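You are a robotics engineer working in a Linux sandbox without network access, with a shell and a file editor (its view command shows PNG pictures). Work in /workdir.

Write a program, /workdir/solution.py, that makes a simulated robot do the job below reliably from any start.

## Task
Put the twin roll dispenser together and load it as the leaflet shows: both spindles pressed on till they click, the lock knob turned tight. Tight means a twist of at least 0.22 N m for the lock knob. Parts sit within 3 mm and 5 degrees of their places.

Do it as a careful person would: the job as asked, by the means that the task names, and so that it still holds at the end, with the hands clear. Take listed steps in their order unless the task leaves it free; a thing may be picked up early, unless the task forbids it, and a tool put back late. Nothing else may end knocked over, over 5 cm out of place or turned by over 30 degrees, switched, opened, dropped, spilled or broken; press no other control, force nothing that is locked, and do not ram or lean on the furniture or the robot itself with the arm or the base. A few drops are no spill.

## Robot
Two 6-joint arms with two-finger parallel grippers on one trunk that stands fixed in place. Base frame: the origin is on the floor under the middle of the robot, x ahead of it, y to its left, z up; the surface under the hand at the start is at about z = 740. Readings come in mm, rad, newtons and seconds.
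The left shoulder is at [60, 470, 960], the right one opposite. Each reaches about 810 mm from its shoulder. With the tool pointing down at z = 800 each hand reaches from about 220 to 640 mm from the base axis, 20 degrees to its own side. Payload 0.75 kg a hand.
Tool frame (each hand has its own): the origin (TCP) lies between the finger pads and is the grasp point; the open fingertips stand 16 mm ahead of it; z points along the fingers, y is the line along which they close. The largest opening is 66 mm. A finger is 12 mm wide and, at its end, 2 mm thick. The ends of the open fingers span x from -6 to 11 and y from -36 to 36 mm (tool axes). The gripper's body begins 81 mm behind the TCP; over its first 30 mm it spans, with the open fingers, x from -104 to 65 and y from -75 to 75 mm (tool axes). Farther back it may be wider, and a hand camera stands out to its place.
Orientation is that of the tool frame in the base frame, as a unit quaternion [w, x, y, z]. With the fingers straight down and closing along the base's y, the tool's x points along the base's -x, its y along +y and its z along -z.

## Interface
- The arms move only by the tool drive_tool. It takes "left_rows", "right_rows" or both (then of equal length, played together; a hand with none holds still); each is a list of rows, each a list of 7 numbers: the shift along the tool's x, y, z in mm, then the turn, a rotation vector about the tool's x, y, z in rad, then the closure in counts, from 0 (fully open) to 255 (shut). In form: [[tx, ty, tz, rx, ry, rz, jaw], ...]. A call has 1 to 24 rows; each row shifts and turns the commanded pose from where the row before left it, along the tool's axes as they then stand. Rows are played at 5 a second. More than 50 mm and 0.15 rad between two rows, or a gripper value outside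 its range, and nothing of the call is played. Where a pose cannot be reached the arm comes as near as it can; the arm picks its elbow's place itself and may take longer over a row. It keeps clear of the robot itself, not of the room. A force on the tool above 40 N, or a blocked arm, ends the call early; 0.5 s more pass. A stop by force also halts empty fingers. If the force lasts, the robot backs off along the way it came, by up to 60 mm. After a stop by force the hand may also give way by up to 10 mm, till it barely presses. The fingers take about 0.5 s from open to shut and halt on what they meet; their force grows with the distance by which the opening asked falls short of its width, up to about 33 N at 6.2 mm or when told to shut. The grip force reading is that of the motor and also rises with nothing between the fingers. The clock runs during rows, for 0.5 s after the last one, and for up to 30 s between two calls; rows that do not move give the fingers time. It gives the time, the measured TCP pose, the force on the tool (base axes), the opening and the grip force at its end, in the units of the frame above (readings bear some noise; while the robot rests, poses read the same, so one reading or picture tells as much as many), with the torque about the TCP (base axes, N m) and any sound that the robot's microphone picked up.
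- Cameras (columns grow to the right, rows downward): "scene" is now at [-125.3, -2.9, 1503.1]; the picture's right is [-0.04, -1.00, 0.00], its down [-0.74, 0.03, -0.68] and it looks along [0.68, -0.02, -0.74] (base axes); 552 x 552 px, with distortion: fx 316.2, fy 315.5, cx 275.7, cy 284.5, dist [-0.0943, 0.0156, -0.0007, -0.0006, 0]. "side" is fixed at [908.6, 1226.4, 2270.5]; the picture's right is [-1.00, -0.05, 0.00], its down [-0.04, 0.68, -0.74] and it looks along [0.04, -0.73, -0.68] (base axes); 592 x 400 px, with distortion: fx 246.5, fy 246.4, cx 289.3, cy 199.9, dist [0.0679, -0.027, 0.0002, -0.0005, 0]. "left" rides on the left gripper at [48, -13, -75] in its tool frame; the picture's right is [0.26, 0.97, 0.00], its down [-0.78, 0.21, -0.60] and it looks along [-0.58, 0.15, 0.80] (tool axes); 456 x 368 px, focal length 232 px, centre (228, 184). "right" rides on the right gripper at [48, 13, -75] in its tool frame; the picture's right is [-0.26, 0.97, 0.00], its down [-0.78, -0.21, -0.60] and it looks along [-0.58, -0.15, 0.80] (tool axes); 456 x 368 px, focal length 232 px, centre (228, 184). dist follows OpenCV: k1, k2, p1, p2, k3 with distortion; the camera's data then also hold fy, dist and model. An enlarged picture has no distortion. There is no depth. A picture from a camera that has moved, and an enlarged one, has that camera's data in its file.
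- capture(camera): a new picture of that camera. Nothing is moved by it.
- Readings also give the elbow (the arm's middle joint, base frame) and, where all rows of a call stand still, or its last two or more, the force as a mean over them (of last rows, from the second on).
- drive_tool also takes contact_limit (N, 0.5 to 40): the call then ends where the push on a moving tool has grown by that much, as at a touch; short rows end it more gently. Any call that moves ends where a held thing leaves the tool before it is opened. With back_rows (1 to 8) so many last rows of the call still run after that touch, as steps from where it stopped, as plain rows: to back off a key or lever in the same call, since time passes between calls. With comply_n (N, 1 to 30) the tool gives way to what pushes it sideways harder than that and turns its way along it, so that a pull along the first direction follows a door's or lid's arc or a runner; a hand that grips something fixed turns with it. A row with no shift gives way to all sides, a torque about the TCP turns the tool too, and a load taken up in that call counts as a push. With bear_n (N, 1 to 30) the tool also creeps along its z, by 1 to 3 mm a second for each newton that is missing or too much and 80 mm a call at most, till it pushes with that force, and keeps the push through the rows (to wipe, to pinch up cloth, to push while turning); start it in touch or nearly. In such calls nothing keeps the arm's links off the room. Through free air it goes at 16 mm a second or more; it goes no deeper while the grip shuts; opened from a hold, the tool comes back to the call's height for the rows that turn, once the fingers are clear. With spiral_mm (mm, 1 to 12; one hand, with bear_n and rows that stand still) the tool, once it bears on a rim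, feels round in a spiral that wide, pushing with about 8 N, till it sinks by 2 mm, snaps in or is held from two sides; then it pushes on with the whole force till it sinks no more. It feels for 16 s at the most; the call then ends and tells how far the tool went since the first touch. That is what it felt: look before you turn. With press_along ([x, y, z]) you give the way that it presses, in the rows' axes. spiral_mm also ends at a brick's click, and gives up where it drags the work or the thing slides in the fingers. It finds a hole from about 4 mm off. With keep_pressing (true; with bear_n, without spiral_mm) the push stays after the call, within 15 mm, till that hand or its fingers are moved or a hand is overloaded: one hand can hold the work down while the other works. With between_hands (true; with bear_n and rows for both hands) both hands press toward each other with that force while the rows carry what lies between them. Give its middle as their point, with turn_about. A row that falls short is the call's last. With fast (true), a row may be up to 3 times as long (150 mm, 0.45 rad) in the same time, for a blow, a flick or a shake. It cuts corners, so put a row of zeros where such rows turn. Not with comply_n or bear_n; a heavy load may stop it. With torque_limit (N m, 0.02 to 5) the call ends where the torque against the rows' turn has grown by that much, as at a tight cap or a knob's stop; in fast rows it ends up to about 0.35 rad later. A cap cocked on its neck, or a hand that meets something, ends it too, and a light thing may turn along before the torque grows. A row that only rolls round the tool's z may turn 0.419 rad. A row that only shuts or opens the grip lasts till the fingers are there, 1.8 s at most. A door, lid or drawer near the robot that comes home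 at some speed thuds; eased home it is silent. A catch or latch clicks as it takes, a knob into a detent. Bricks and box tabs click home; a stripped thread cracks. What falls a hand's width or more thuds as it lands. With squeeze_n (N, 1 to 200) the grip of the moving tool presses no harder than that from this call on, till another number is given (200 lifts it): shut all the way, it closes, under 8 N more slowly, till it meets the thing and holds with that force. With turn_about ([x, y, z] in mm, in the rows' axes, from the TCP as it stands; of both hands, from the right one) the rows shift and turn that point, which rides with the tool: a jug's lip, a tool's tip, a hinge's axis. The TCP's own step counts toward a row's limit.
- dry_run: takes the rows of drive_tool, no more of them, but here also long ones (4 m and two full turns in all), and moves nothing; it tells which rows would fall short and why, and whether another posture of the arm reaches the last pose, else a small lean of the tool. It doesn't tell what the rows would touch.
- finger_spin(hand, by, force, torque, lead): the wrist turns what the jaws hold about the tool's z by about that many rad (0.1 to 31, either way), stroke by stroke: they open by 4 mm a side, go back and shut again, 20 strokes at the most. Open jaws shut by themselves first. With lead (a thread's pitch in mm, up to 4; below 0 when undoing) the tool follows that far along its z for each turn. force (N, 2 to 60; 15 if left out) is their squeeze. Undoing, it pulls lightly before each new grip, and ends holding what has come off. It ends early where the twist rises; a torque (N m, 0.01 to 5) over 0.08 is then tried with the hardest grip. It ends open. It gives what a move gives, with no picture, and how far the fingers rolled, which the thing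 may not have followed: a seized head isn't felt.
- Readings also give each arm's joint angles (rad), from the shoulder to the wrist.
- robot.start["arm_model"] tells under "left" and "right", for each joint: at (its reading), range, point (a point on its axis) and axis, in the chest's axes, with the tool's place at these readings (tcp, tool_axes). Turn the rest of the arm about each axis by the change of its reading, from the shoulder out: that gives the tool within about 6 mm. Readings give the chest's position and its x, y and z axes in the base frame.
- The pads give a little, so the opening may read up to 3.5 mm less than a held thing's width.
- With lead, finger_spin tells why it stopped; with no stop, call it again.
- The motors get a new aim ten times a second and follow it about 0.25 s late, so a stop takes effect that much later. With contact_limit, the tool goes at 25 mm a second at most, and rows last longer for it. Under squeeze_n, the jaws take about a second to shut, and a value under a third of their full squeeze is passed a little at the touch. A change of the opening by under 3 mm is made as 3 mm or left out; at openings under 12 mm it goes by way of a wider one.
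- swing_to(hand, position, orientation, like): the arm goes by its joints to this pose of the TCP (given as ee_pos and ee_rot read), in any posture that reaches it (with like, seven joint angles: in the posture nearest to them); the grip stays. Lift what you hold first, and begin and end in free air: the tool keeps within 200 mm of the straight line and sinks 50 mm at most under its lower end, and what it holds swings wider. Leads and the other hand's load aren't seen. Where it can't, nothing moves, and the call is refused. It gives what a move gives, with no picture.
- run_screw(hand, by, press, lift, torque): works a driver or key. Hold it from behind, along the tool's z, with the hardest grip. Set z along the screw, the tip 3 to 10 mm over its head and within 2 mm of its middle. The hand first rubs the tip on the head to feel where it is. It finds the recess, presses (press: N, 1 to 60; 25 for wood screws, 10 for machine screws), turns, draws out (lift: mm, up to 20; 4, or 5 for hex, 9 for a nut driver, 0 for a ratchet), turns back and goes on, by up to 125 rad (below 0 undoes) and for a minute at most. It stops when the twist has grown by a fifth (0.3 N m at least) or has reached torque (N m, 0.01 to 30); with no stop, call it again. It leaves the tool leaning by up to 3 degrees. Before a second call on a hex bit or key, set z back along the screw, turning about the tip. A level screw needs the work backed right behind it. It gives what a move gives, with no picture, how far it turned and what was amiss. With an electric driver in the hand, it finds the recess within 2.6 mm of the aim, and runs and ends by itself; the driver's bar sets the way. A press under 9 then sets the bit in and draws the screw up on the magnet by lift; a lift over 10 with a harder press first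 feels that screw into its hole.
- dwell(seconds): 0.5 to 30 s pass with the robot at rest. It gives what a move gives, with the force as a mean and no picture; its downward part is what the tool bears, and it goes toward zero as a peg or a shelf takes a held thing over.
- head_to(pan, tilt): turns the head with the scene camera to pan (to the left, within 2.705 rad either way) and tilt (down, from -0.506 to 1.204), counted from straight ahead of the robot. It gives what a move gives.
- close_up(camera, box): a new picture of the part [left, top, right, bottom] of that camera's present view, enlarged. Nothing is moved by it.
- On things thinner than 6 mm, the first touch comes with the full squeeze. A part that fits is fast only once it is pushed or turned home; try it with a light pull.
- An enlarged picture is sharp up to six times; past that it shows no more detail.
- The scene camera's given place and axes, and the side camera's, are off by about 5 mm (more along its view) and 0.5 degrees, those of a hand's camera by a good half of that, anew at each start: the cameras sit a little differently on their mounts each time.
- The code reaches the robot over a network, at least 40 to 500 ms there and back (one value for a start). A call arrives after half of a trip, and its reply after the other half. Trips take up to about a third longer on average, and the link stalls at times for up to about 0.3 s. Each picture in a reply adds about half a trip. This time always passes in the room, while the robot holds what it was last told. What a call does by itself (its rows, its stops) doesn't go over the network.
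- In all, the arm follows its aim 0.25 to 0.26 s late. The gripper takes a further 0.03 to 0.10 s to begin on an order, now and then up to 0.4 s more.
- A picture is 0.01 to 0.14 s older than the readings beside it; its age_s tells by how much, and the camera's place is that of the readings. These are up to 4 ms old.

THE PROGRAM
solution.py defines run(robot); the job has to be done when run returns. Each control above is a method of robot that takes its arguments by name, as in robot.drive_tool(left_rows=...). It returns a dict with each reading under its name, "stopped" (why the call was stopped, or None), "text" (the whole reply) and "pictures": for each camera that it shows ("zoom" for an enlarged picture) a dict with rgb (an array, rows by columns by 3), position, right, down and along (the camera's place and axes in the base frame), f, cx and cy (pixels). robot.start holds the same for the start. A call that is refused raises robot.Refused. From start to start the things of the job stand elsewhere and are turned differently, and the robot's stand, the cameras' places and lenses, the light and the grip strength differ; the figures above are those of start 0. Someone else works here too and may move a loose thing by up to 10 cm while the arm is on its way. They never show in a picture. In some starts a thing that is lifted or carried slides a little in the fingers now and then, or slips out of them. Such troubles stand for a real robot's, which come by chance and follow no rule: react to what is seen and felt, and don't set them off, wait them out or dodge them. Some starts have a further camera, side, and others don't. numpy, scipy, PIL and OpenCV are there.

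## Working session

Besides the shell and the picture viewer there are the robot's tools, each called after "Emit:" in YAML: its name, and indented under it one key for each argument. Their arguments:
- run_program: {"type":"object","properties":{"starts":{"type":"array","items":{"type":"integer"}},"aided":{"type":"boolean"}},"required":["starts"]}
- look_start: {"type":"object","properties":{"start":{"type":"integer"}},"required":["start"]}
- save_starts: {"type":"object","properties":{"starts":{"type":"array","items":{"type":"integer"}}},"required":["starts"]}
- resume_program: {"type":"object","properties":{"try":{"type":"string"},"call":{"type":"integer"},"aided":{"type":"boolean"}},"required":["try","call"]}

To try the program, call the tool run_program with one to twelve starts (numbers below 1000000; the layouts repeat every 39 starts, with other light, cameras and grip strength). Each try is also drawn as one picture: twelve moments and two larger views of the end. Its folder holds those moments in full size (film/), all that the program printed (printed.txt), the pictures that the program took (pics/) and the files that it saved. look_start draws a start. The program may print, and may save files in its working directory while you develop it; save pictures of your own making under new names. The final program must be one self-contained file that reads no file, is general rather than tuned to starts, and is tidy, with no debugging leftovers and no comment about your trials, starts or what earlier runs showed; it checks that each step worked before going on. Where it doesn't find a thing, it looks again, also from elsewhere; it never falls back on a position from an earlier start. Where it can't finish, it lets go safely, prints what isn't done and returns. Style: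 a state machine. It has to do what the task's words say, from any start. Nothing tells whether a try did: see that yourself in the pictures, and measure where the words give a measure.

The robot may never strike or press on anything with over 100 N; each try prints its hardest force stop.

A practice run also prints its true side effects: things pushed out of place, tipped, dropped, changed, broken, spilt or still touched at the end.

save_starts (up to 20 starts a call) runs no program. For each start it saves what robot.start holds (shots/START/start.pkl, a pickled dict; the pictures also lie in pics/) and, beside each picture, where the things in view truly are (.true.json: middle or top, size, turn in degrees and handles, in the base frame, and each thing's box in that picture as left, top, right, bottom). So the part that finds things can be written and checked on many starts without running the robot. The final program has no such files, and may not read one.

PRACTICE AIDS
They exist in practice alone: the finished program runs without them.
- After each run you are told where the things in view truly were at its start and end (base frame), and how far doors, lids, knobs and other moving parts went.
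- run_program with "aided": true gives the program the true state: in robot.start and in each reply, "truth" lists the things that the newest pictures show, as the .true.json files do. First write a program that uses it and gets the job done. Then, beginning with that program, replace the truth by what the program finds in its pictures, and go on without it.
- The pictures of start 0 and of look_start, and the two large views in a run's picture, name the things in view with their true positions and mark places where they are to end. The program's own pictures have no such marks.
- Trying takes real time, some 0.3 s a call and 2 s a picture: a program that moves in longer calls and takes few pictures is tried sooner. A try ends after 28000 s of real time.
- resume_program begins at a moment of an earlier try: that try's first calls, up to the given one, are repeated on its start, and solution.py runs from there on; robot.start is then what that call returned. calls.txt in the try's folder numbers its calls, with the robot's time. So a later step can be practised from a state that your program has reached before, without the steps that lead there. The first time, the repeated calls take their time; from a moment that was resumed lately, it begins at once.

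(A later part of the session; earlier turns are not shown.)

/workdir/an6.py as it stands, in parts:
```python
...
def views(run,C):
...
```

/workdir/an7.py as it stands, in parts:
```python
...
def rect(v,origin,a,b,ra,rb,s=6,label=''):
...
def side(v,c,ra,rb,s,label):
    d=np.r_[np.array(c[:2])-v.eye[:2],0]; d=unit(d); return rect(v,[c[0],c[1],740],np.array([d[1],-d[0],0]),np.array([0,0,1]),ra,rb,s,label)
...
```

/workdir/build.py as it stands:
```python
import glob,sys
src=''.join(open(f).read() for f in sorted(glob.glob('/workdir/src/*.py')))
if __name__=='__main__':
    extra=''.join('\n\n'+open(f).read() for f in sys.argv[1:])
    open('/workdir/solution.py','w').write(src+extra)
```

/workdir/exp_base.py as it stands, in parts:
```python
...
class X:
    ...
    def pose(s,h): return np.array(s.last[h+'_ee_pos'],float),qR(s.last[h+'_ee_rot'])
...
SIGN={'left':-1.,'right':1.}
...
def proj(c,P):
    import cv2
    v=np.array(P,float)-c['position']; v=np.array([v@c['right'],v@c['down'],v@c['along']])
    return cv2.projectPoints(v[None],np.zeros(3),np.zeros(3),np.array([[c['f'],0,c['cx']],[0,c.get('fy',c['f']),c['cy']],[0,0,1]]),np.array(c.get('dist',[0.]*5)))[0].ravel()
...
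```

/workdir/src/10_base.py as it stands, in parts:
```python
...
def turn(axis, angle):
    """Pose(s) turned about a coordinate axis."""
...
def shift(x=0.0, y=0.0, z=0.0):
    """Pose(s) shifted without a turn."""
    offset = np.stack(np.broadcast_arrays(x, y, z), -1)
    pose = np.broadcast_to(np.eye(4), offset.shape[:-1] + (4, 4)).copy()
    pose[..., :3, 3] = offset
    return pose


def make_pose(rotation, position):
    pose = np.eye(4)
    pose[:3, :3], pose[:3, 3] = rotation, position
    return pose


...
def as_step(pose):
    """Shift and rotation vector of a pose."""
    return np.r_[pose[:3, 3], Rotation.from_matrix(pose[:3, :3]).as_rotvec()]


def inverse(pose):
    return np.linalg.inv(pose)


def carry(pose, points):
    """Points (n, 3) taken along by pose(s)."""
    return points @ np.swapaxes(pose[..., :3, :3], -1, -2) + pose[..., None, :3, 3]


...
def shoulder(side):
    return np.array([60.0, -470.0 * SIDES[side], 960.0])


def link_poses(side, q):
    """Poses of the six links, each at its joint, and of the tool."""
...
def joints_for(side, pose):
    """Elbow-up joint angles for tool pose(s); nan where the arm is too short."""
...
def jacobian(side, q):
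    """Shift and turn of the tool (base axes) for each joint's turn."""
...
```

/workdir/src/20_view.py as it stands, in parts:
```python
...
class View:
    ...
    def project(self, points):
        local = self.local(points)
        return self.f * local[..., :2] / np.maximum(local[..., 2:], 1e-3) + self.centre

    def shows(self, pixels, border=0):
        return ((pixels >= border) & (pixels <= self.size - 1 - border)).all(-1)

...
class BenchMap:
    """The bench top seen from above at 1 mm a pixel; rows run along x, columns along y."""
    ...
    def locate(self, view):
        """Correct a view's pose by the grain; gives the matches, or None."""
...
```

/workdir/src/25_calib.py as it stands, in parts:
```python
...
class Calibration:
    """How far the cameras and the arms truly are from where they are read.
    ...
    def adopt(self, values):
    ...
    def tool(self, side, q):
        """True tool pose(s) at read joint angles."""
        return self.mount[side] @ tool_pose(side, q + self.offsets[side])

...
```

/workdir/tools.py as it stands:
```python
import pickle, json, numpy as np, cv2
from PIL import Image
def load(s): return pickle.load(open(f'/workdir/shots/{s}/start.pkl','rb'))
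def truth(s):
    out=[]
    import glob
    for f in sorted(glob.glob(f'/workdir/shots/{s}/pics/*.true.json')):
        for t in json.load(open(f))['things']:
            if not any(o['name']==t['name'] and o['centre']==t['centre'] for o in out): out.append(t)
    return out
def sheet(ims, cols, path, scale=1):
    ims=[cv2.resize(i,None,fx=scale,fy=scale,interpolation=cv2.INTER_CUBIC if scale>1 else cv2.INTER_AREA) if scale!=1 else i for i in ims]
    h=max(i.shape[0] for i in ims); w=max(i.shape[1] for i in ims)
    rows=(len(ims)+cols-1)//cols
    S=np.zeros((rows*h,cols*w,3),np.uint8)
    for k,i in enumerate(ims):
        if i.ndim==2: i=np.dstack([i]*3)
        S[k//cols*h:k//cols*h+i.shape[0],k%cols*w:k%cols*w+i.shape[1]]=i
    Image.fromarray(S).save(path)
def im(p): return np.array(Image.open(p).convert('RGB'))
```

View /workdir/tmp/a.png

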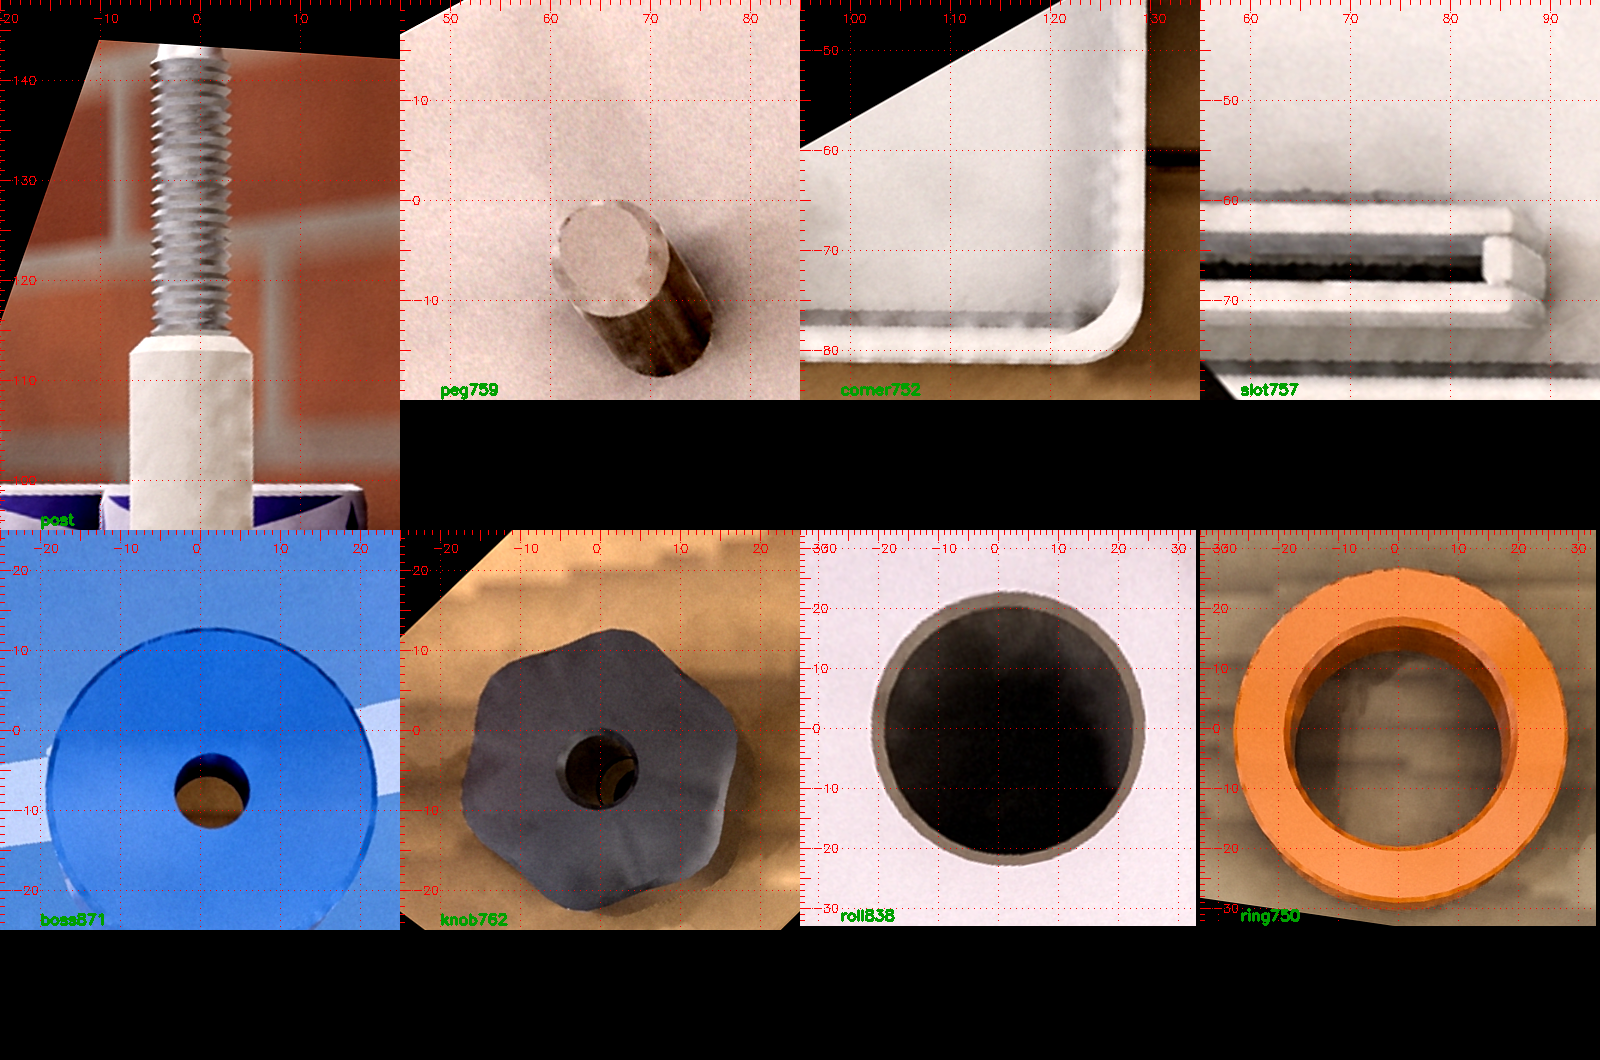

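```bash
cd /workdir; cat > an8.py <<'E'
from an6 import *
C=Calibration(); C.adopt(pickle.load(open('tmp/c0.pkl','rb')))
print(as_step(C.scene),[ (as_step(inverse(shift(*shoulder(h)))@C.mount[h]@shift(*shoulder(h))),C.offsets[h]/DEG) for h in SIDES])
for run in ('006_start0','005_start0'):
  V=views(run,C); M=BenchMap([v for v in V.values() if v.tag=='tile']); n=0
  for i,v in V.items():
    if v.tag in SIDES and n<11:
        p=v.pose.copy(); m=M.locate(v); n+=1
        if m is not None: print(i,v.tag,v.eye,(v.pose-p)[:3,3],as_step(v.pose@inverse(p))[3:]/DEG,len(m[0]))
E
python3 an8.py
```

```text
[-2.2   1.69 -2.69  0.    0.    0.  ] [(array([-0.25,  0.17,  0.44,  0.  , -0.  , -0.  ]), array([ 1.36, -0.05,  0.26, -2.69, -0.5 ,  0.45])), (array([ 0.52, -0.49, -1.22,  0.01,  0.  , -0.  ]), array([-1.27,  0.08, -0.3 ,  2.49,  2.75, -2.08]))]
19 right [ 390.51 -128.04  905.48] [ 0.28 -0.49  0.11] [0.09 0.05 0.02] 80
28 right [ 340.35 -167.15  839.64] [-0.41 -1.19 -0.59] [ 0.53 -0.1   0.34] 24
38 right [408.65 -68.97 962.39] [-0.21  0.64  0.12] [-0.1  -0.03 -0.06] 72
45 right [ 376.1  -395.08  991.66] [0.02 0.29 0.32] [-0.04  0.02 -0.01] 87
52 right [ 287.24 -395.39  955.76] [ 0.6  -0.37  0.97] [0.07 0.23 0.07] 42
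59 right [ 255.81 -131.91  892.22] [ 2.81 -3.29  0.39] [0.63 0.73 1.04] 40
66 right [ 275.33 -236.9   956.94] [ 0.13 -0.72 -0.08] [0.09 0.06 0.03] 58
84 left [383.67 388.88 960.61] [0.01 0.13 0.03] [-0.    0.01 -0.01] 116
91 left [251.29 311.08 869.62] [ 0.29 -0.46 -2.55] [ 0.22 -0.49  0.04] 79
98 left [497.21 211.03 877.7 ] [0.29 0.17 0.14] [-0.02  0.    0.06] 92
15 right [ 480.86 -238.44 1004.36] [-0.31 -0.06  0.07] [ 0.01 -0.03  0.01] 125
18 right [ 346.27 -196.64 1030.32] [ 0.06  0.03 -0.03] [ 0.01  0.   -0.04] 65
21 right [ 268.47 -341.83 1022.38] [ 0.06 -0.19 -0.34] [ 0.07 -0.02  0.01] 110
24 right [ 334.97 -167.77 1048.75] [-0.04 -0.28 -0.11] [ 0.02  0.   -0.01] 110
27 right [ 434.14 -177.74 1026.93] [0.14 0.13 0.12] [-0.04  0.02  0.01] 128
30 right [ 395.31 -370.54 1067.88] [ -0.61 -11.19  11.01] [ 1.96 -0.65 -0.59] 23
33 right [ 313.95 -270.88 1006.9 ] [0.04 0.12 0.  ] [ 0.    0.03 -0.01] 112
36 right [ 481.15 -306.74 1040.9 ] [0.14 0.28 0.27] [-0.08  0.04  0.04] 134
39 right [ 400.6  -385.1  1018.33] [-0.49  0.54  0.27] [-0.06 -0.05 -0.06] 115
42 right [ 328.37 -165.99 1042.17] [-0.26 -0.04 -0.12] [ 0.01 -0.05 -0.01] 118
45 right [ 458.07 -344.82 1038.91] [-0.08  0.36  0.07] [-0.04  0.01 -0.  ] 126
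```

```bash
cd /workdir
cat > an9.py <<'E'
from an7 import *
def tool_of(v,h='right'):
    q=v.last[h+'_ee_rot']; T=make_pose(Rotation.from_quat([*q[1:],q[0]]).as_matrix(),v.last[h+'_ee_pos']); return C.tool(h,joints_for(h,T))
def rt(i,o,a,b,ra,rb,s,l):
    T=tool_of(V[i]); return rect(V[i],carry(T,np.array([o],float))[0],T[:3,:3]@a,T[:3,:3]@b,ra,rb,s,l)
fi=[i for i,v in V.items() if v.tag=='fing']; print(fi,[V[i].last['right_grip_width'] for i in fi])
T=turn(Z,-165*DEG+.01); c=np.array([418.4,-403.4,740]); M=BenchMap([v for v in V.values() if v.tag=='tile'])
tv=[v for v in V.values() if v.tag=='tile' and v.shows(v.project(c+[0,0,60]),100)][0]
sheet([rt(fi[0],[0,-33,0],[1,0,0],[0,0,-1],(-45,45),(-25,65),5,'inner face y=-33'),rt(108,[0,0,0],[0,1,0],[0,0,-1],(-80,10),(-25,65),5,'x=0'),rt(113,[0,0,0],[1,0,0],[0,0,-1],(-135,90),(-25,200),2,'y=0'),
  rect(tv,c+T[:3,1]*-72,T[:3,0],np.array([0,0,1]),(-140,140),(-10,140),2,'cover -y'),rect(tv,c+T[:3,0]*124,T[:3,1],np.array([0,0,1]),(-90,90),(-10,140),3,'cover +x'),side(V[53],c,(-30,30),(105,140),9,'boss')],3,'tmp/a.png')
E
python3 an9.py
```

```text
[71, 73, 75, 77] [66.0, 40.0, 13.9, 0.0]
```

View /workdir/tmp/a.png

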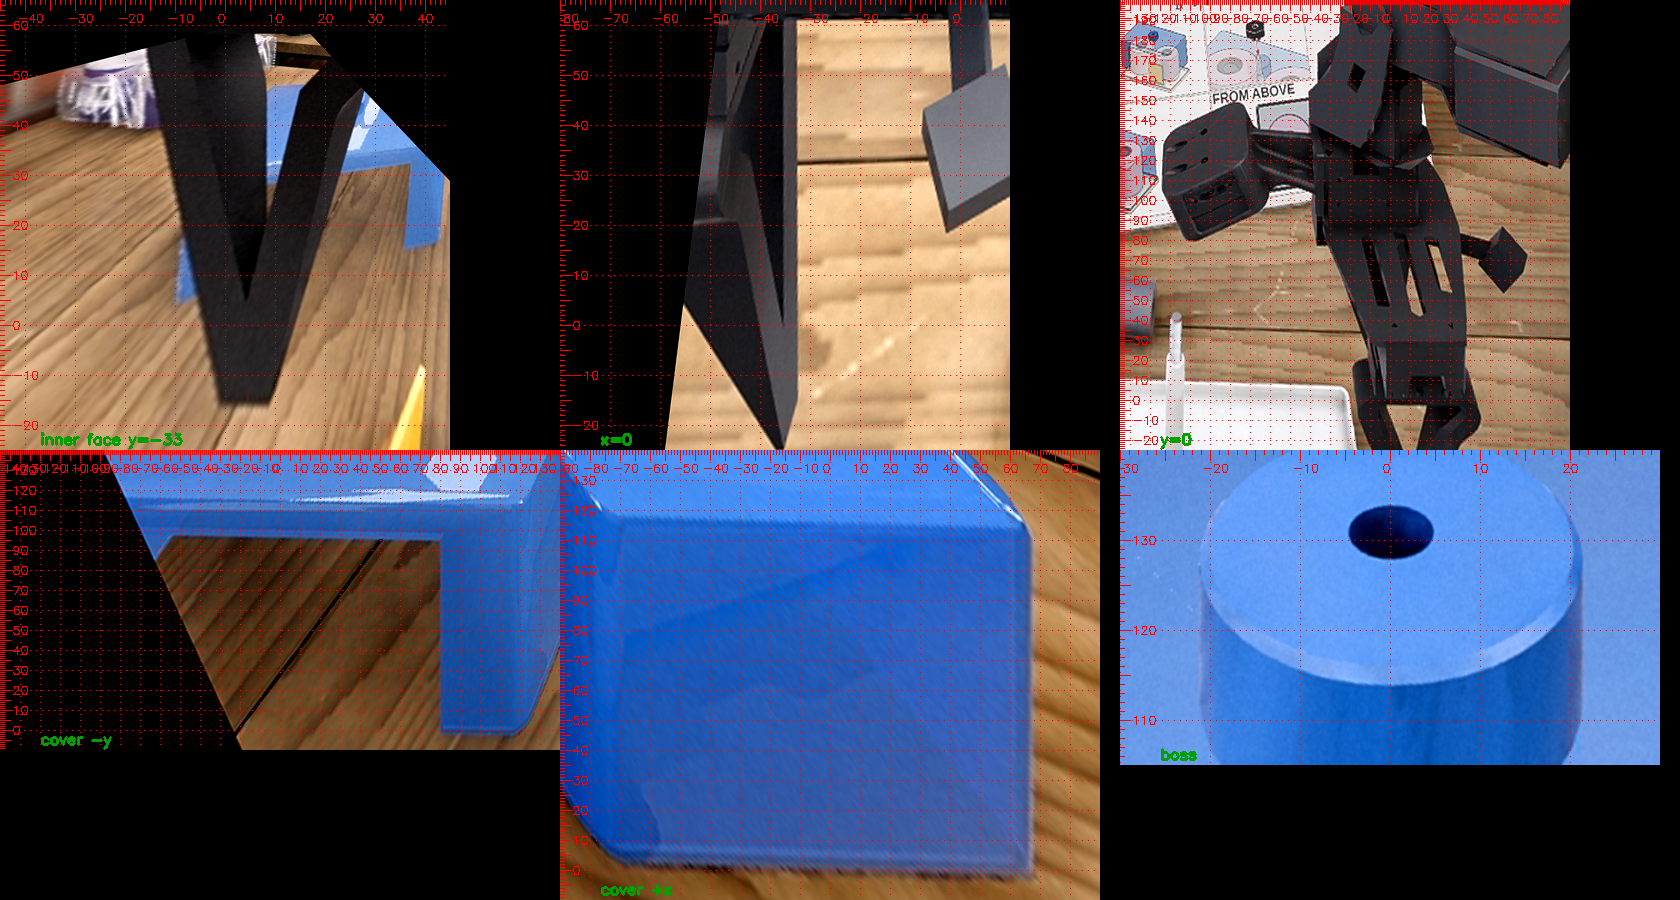

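```bash
cd /workdir
cat > an10.py <<'E'
exec(open('exp_base.py').read())
from tools import *
S={}
def ch(c): c=np.array(c,float)+4; return np.stack([np.log(c[...,0]/c[...,1]),np.log(c[...,2]/c[...,1]),np.log(c.mean(-1))],-1)
for s in range(39):
    d=load(s); c=d['pictures']['scene']; img=c['rgb']
    def at(P): 
        u=np.array([proj(c,p) for p in P]).round().astype(int).clip(0,551); return ch(img[u[:,1],u[:,0]])
    W=at([[x,y,740] for x in range(330,650,20) for y in range(-500,500,20)]); W=W[(W[:,0]-W[:,1]>.25)&(W[:,0]<.4)]; w=np.median(W,0); S.setdefault('wood',[]).append(w); S.setdefault('woodsd',[]).append(W.std(0))
    for t in truth(s):
        p=np.array(t['centre']); n=t['name']; a=np.arange(8)*.785; circ=np.c_[np.cos(a),np.sin(a),0*a]
        P={'back plate':p+circ*40-[0,0,66],'dispenser cover':p+circ*45+[0,0,50],'shutter':p+circ*2+[0,0,15],'brake ring':p+circ*23+[0,0,4],'pink toilet roll':p+circ*37+[0,0,49],'lock knob':p+circ*10+[0,0,8],'roll spindle':p+circ*4,'slotted block':p+circ*4+[-20,0,5]}.get(n)
        if P is not None: S.setdefault(n,[]).append(np.median(at(P),0)-w)
        if 'toilet' in n: S.setdefault('rollside',[]).append(np.median(at(p+circ*4+[-52,0,-15]),0)-w)
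    for h in SIGN:
        W=ch(d['pictures'][h]['rgb'][:200]).reshape(-1,3); W=W[(W[:,0]-W[:,1]>.25)&(W[:,0]<.4)&(W[:,2]>4)]; S.setdefault('handwood',[]).append(np.median(W,0))
for k,v in S.items(): print(k.ljust(17),*[np.percentile(np.array(v)[:,i],[0,15,50,85,100]) for i in range(3)])
E
python3 an10.py
```

```text
wood              [0.12 0.16 0.18 0.21 0.23] [-0.37 -0.29 -0.26 -0.24 -0.22] [4.7  4.76 4.84 4.92 5.06]
woodsd            [0.03 0.04 0.04 0.04 0.05] [0.13 0.18 0.23 0.3  0.36] [0.17 0.18 0.21 0.23 0.28]
back plate        [-0.19 -0.19 -0.18 -0.16 -0.15] [0.21 0.23 0.25 0.27 0.29] [0.44 0.46 0.5  0.53 0.55]
dispenser cover   [-0.51 -0.49 -0.45 -0.42 -0.18] [0.3  0.51 0.56 0.59 0.62] [-0.74  0.01  0.09  0.12  0.2 ]
shutter           [0.01 0.03 0.04 0.06 0.09] [-3.08 -2.34 -1.57 -0.99 -0.7 ] [-0.23 -0.12 -0.04  0.06  0.13]
brake ring        [-0.05  0.16  0.24  0.3   0.44] [-0.55 -0.26 -0.15 -0.05  0.22] [-0.48 -0.25  0.01  0.12  0.33]
pink toilet roll  [-0.18 -0.13 -0.1  -0.09 -0.03] [0.23 0.26 0.28 0.3  0.36] [-1.49 -0.84  0.47  0.51  0.56]
rollside          [-0.19 -0.03 -0.    0.03  0.08] [0.05 0.27 0.29 0.31 0.33] [-1.27  0.04  0.23  0.31  0.44]
lock knob         [-0.47 -0.14 -0.1  -0.03  0.03] [-0.03  0.09  0.22  0.27  0.58] [-1.47 -0.82 -0.69 -0.5   0.06]
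roll spindle      [-0.23 -0.21 -0.2  -0.18  0.  ] [0.19 0.29 0.31 0.33 0.37] [-1.44 -0.22 -0.03  0.08  0.42]
slotted block     [0.06 0.11 0.13 0.23 0.32] [-1.   -0.55 -0.25 -0.19 -0.13] [-1.52 -0.82 -0.23 -0.08 -0.  ]
handwood          [0.12 0.15 0.17 0.2  0.3 ] [-0.32 -0.27 -0.24 -0.22 -0.16] [4.63 4.77 4.87 4.96 5.06]
```

```bash
cd /workdir; cat > an11.py <<'E'
from an6 import *
np.set_printoptions(precision=2)
def lever(h,q):
    L=link_poses(h,q); J=jacobian(h,q)[3:].T; P=[l[:3,3] for l in L]; g=np.array([0,0,-1e-3])
    pts=[(1,P[2]),(2,P[3]),(5,P[3]+L[-1][:3,2]*100),(5,P[3]+L[-1][:3,2]*100-L[-1][:3,0]*20)]
    return np.array([[np.cross(c-P[j],g)@J[j] if k>=j else 0 for k,c in pts] for j in range(6)])
rows=[]
for run in ('005_start10','005_start18','005_start0'):
    L=pickle.load(open(f'runs/{run}/log.pkl','rb')); prev={}
    for t,r,cmd,last in L:
        if t in SIDES:
            h=t; qq=last[h+'_ee_rot']; T=make_pose(Rotation.from_quat([*qq[1:],qq[0]]).as_matrix(),last[h+'_ee_pos']); q=joints_for(h,T); qc=joints_for(h,make_pose(cmd[h][1],cmd[h][0]))
            J=jacobian(h,q); tau=J[:3].T@last[h+'_ft_force']/1000+J[3:].T@last[h+'_wrist_torque']
            if abs(qc-q).max()<.1 and h in prev: rows.append(((qc-q)*1000,tau,lever(h,q),q-prev[h]))
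            prev[h]=q
e,tau,G,d=map(np.array,zip(*rows))
for j in range(6):
    k=abs(d[:,j])>.03; s=np.sign(d[k,j])
    M=np.c_[-tau[:,j],-G[:,j]]; c=np.linalg.lstsq(M,e[:,j],rcond=1e-4)[0]; print(j,'mrad/Nm',c[0].round(2),'sag per lever',c[1:],'res',(e[:,j]-M@c).std().round(2),'friction Nm',np.median(-tau[k,j]*s).round(2))
    g=G[k,j]@c[1:]; M=np.c_[s,s*abs(g)]; y=e[k,j]+g; c2=np.linalg.lstsq(M,y,rcond=None)[0]; print('    band',c2,(y-M@c2).std().round(2),'mean sag',g.mean().round(1))
E
python3 an11.py
```

```text
0 mrad/Nm 1.12 sag per lever [0. 0. 0. 0.] res 2.3 friction Nm 0.03
    band [1.06 0.  ] 2.02 mean sag 0.0
1 mrad/Nm -8.65 sag per lever [-157.29  287.69   13.08 -204.96] res 7.88 friction Nm -0.14
    band [16.3  -0.54] 5.42 mean sag 17.8
2 mrad/Nm 3.66 sag per lever [-0.    4.12 30.09 -9.26] res 3.22 friction Nm 1.94
    band [ 8.84 -0.24] 2.85 mean sag 7.1
3 mrad/Nm 1.37 sag per lever [  0.     0.   128.59  -3.97] res 2.11 friction Nm 0.08
    band [ 2.4  -0.66] 2.2 mean sag 0.7
4 mrad/Nm -1.04 sag per lever [ 0.    0.   14.07 55.11] res 3.93 friction Nm -0.98
    band [ 3.19 -0.44] 3.35 mean sag 0.4
5 mrad/Nm 55.59 sag per lever [  0.     0.     0.   337.86] res 3.66 friction Nm 0.01
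    band [ 3.   -0.11] 2.92 mean sag -0.2
```

```bash
cd /workdir && ls && cat src/10_base.py
```

```text
an1.py
an10.py
an11.py
an2.py
an3.py
an4.py
an5.py
an6.py
an7.py
an8.py
an9.py
build.py
e.py
exp_base.py
pics
runs
shots
solution.py
src
start0
tmp
tools.py
"""Put the twin roll dispenser together and load it as its leaflet shows.

The program is a state machine (see Job). It calibrates the cameras and the
arms on the grain of the bench, finds the parts, carries the back plate to a
spot within good reach and then fits the spindles, brake rings, rolls, shutter,
cover and lock knob. Every step is checked before the next one begins.

Lengths are in mm and angles in rad. A pose is a 4 x 4 matrix in the base frame.
"""
import itertools
from dataclasses import dataclass, field

import cv2
import numpy as np
from scipy.optimize import least_squares
from scipy.spatial import ConvexHull
from scipy.spatial.transform import Rotation

TABLE = 740.0
DEG = np.pi / 180
X, Y, Z = 0, 1, 2


# ----------------------------------------------------------------- geometry

def turn(axis, angle):
    """Pose(s) turned about a coordinate axis."""
    angle = np.asarray(angle, float)
    pose = np.zeros(angle.shape + (4, 4))
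    i, j = (axis + 1) % 3, (axis + 2) % 3
    pose[..., axis, axis] = pose[..., 3, 3] = 1
    pose[..., i, i] = pose[..., j, j] = np.cos(angle)
    pose[..., j, i] = np.sin(angle)
    pose[..., i, j] = -np.sin(angle)
    return pose


def shift(x=0.0, y=0.0, z=0.0):
    """Pose(s) shifted without a turn."""
    offset = np.stack(np.broadcast_arrays(x, y, z), -1)
    pose = np.broadcast_to(np.eye(4), offset.shape[:-1] + (4, 4)).copy()
    pose[..., :3, 3] = offset
    return pose


def make_pose(rotation, position):
    pose = np.eye(4)
    pose[:3, :3], pose[:3, 3] = rotation, position
    return pose


def nudge(step):
    """Pose from a shift and a rotation vector."""
    return make_pose(cv2.Rodrigues(np.asarray(step[3:], float))[0], step[:3])


def as_step(pose):
    """Shift and rotation vector of a pose."""
    return np.r_[pose[:3, 3], Rotation.from_matrix(pose[:3, :3]).as_rotvec()]


def inverse(pose):
    return np.linalg.inv(pose)


def carry(pose, points):
    """Points (n, 3) taken along by pose(s)."""
    return points @ np.swapaxes(pose[..., :3, :3], -1, -2) + pose[..., None, :3, 3]


def length(vectors):
    return np.linalg.norm(vectors, axis=-1)


def unit(vectors):
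    return vectors / np.maximum(length(vectors), 1e-9)[..., None]


def heading(pose):
    return np.arctan2(pose[..., 1, 0], pose[..., 0, 0])


def lean(pose):
    """Angle between a pose's z axis and the vertical."""
    return np.arccos(np.clip(pose[..., 2, 2], -1, 1))


def wrap(angle):
    return (angle + np.pi) % (2 * np.pi) - np.pi


def pointing(yaw, pitch=0.0, roll=0.0):
    """Tool attitude: fingers down, leaning by pitch toward yaw, rolled about themselves."""
    return turn(Z, yaw) @ turn(Y, np.pi - np.asarray(pitch)) @ turn(Z, roll)


# --------------------------------------------------------------- kinematics

SIDES = {"left": -1.0, "right": 1.0}
UPPER_ARM = (59.55, 300.0)
FOREARM = 300.0
HAND = 199.7
JOINT_LOW = np.array([-1.5, -1.2, 0.42, -1.45, 0.26, -2.85])
JOINT_HIGH = np.array([1.5, 1.17, 2.75, 1.45, 2.10, 2.85])


def shoulder(side):
    return np.array([60.0, -470.0 * SIDES[side], 960.0])


def link_poses(side, q):
    """Poses of the six links, each at its joint, and of the tool."""
    q, sign = np.asarray(q, float), SIDES[side]
    waist = shift(*shoulder(side)) @ turn(Z, sign * q[..., 0])
    upper = waist @ turn(Y, q[..., 1])
    elbow = upper @ shift(UPPER_ARM[0], 0, UPPER_ARM[1]) @ turn(Y, q[..., 2])
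    fore = elbow @ shift(z=FOREARM) @ turn(Z, sign * q[..., 3])
    wrist = fore @ turn(Y, q[..., 4])
    hand = wrist @ turn(Z, sign * q[..., 5])
    return waist, upper, elbow, fore, wrist, hand, hand @ shift(z=HAND)


def tool_pose(side, q):
    return link_poses(side, q)[-1]


def joints_for(side, pose):
    """Elbow-up joint angles for tool pose(s); nan where the arm is too short."""
    sign = SIDES[side]
    wrist = pose[..., :3, 3] - HAND * pose[..., :3, 2] - shoulder(side)
    azimuth = np.arctan2(wrist[..., 1], wrist[..., 0])
    radius = length(wrist[..., :2])
    upper, crook = np.hypot(*UPPER_ARM), np.arctan2(*UPPER_ARM)
    cosine = (length(wrist) ** 2 - upper ** 2 - FOREARM ** 2) / (2 * upper * FOREARM)
    bend = np.arccos(np.where(abs(cosine) <= 1, cosine, np.nan))
    q1 = (np.arctan2(radius, wrist[..., 2]) - crook
          - np.arctan2(FOREARM * np.sin(bend), upper + FOREARM * np.cos(bend)))
    rest = turn(Y, -(q1 + bend + crook)) @ turn(Z, -azimuth) @ pose
    return np.stack([sign * azimuth, q1, bend + crook,
                     sign * np.arctan2(rest[..., 1, 2], rest[..., 0, 2]),
                     np.arccos(np.clip(rest[..., 2, 2], -1, 1)),
                     sign * np.arctan2(rest[..., 2, 1], -rest[..., 2, 0])], -1)


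def within_limits(q):
    return ((q >= JOINT_LOW) & (q <= JOINT_HIGH)).all(-1)


def jacobian(side, q):
    """Shift and turn of the tool (base axes) for each joint's turn."""
    *links, tool = link_poses(side, q)
    columns = []
    for link, axis in zip(links, (Z, Y, Y, Z, Y, Z)):
        direction = link[:3, axis] * (SIDES[side] if axis == Z else 1)
        columns.append(np.r_[np.cross(direction, tool[:3, 3] - link[:3, 3]), direction])
    return np.array(columns).T
```

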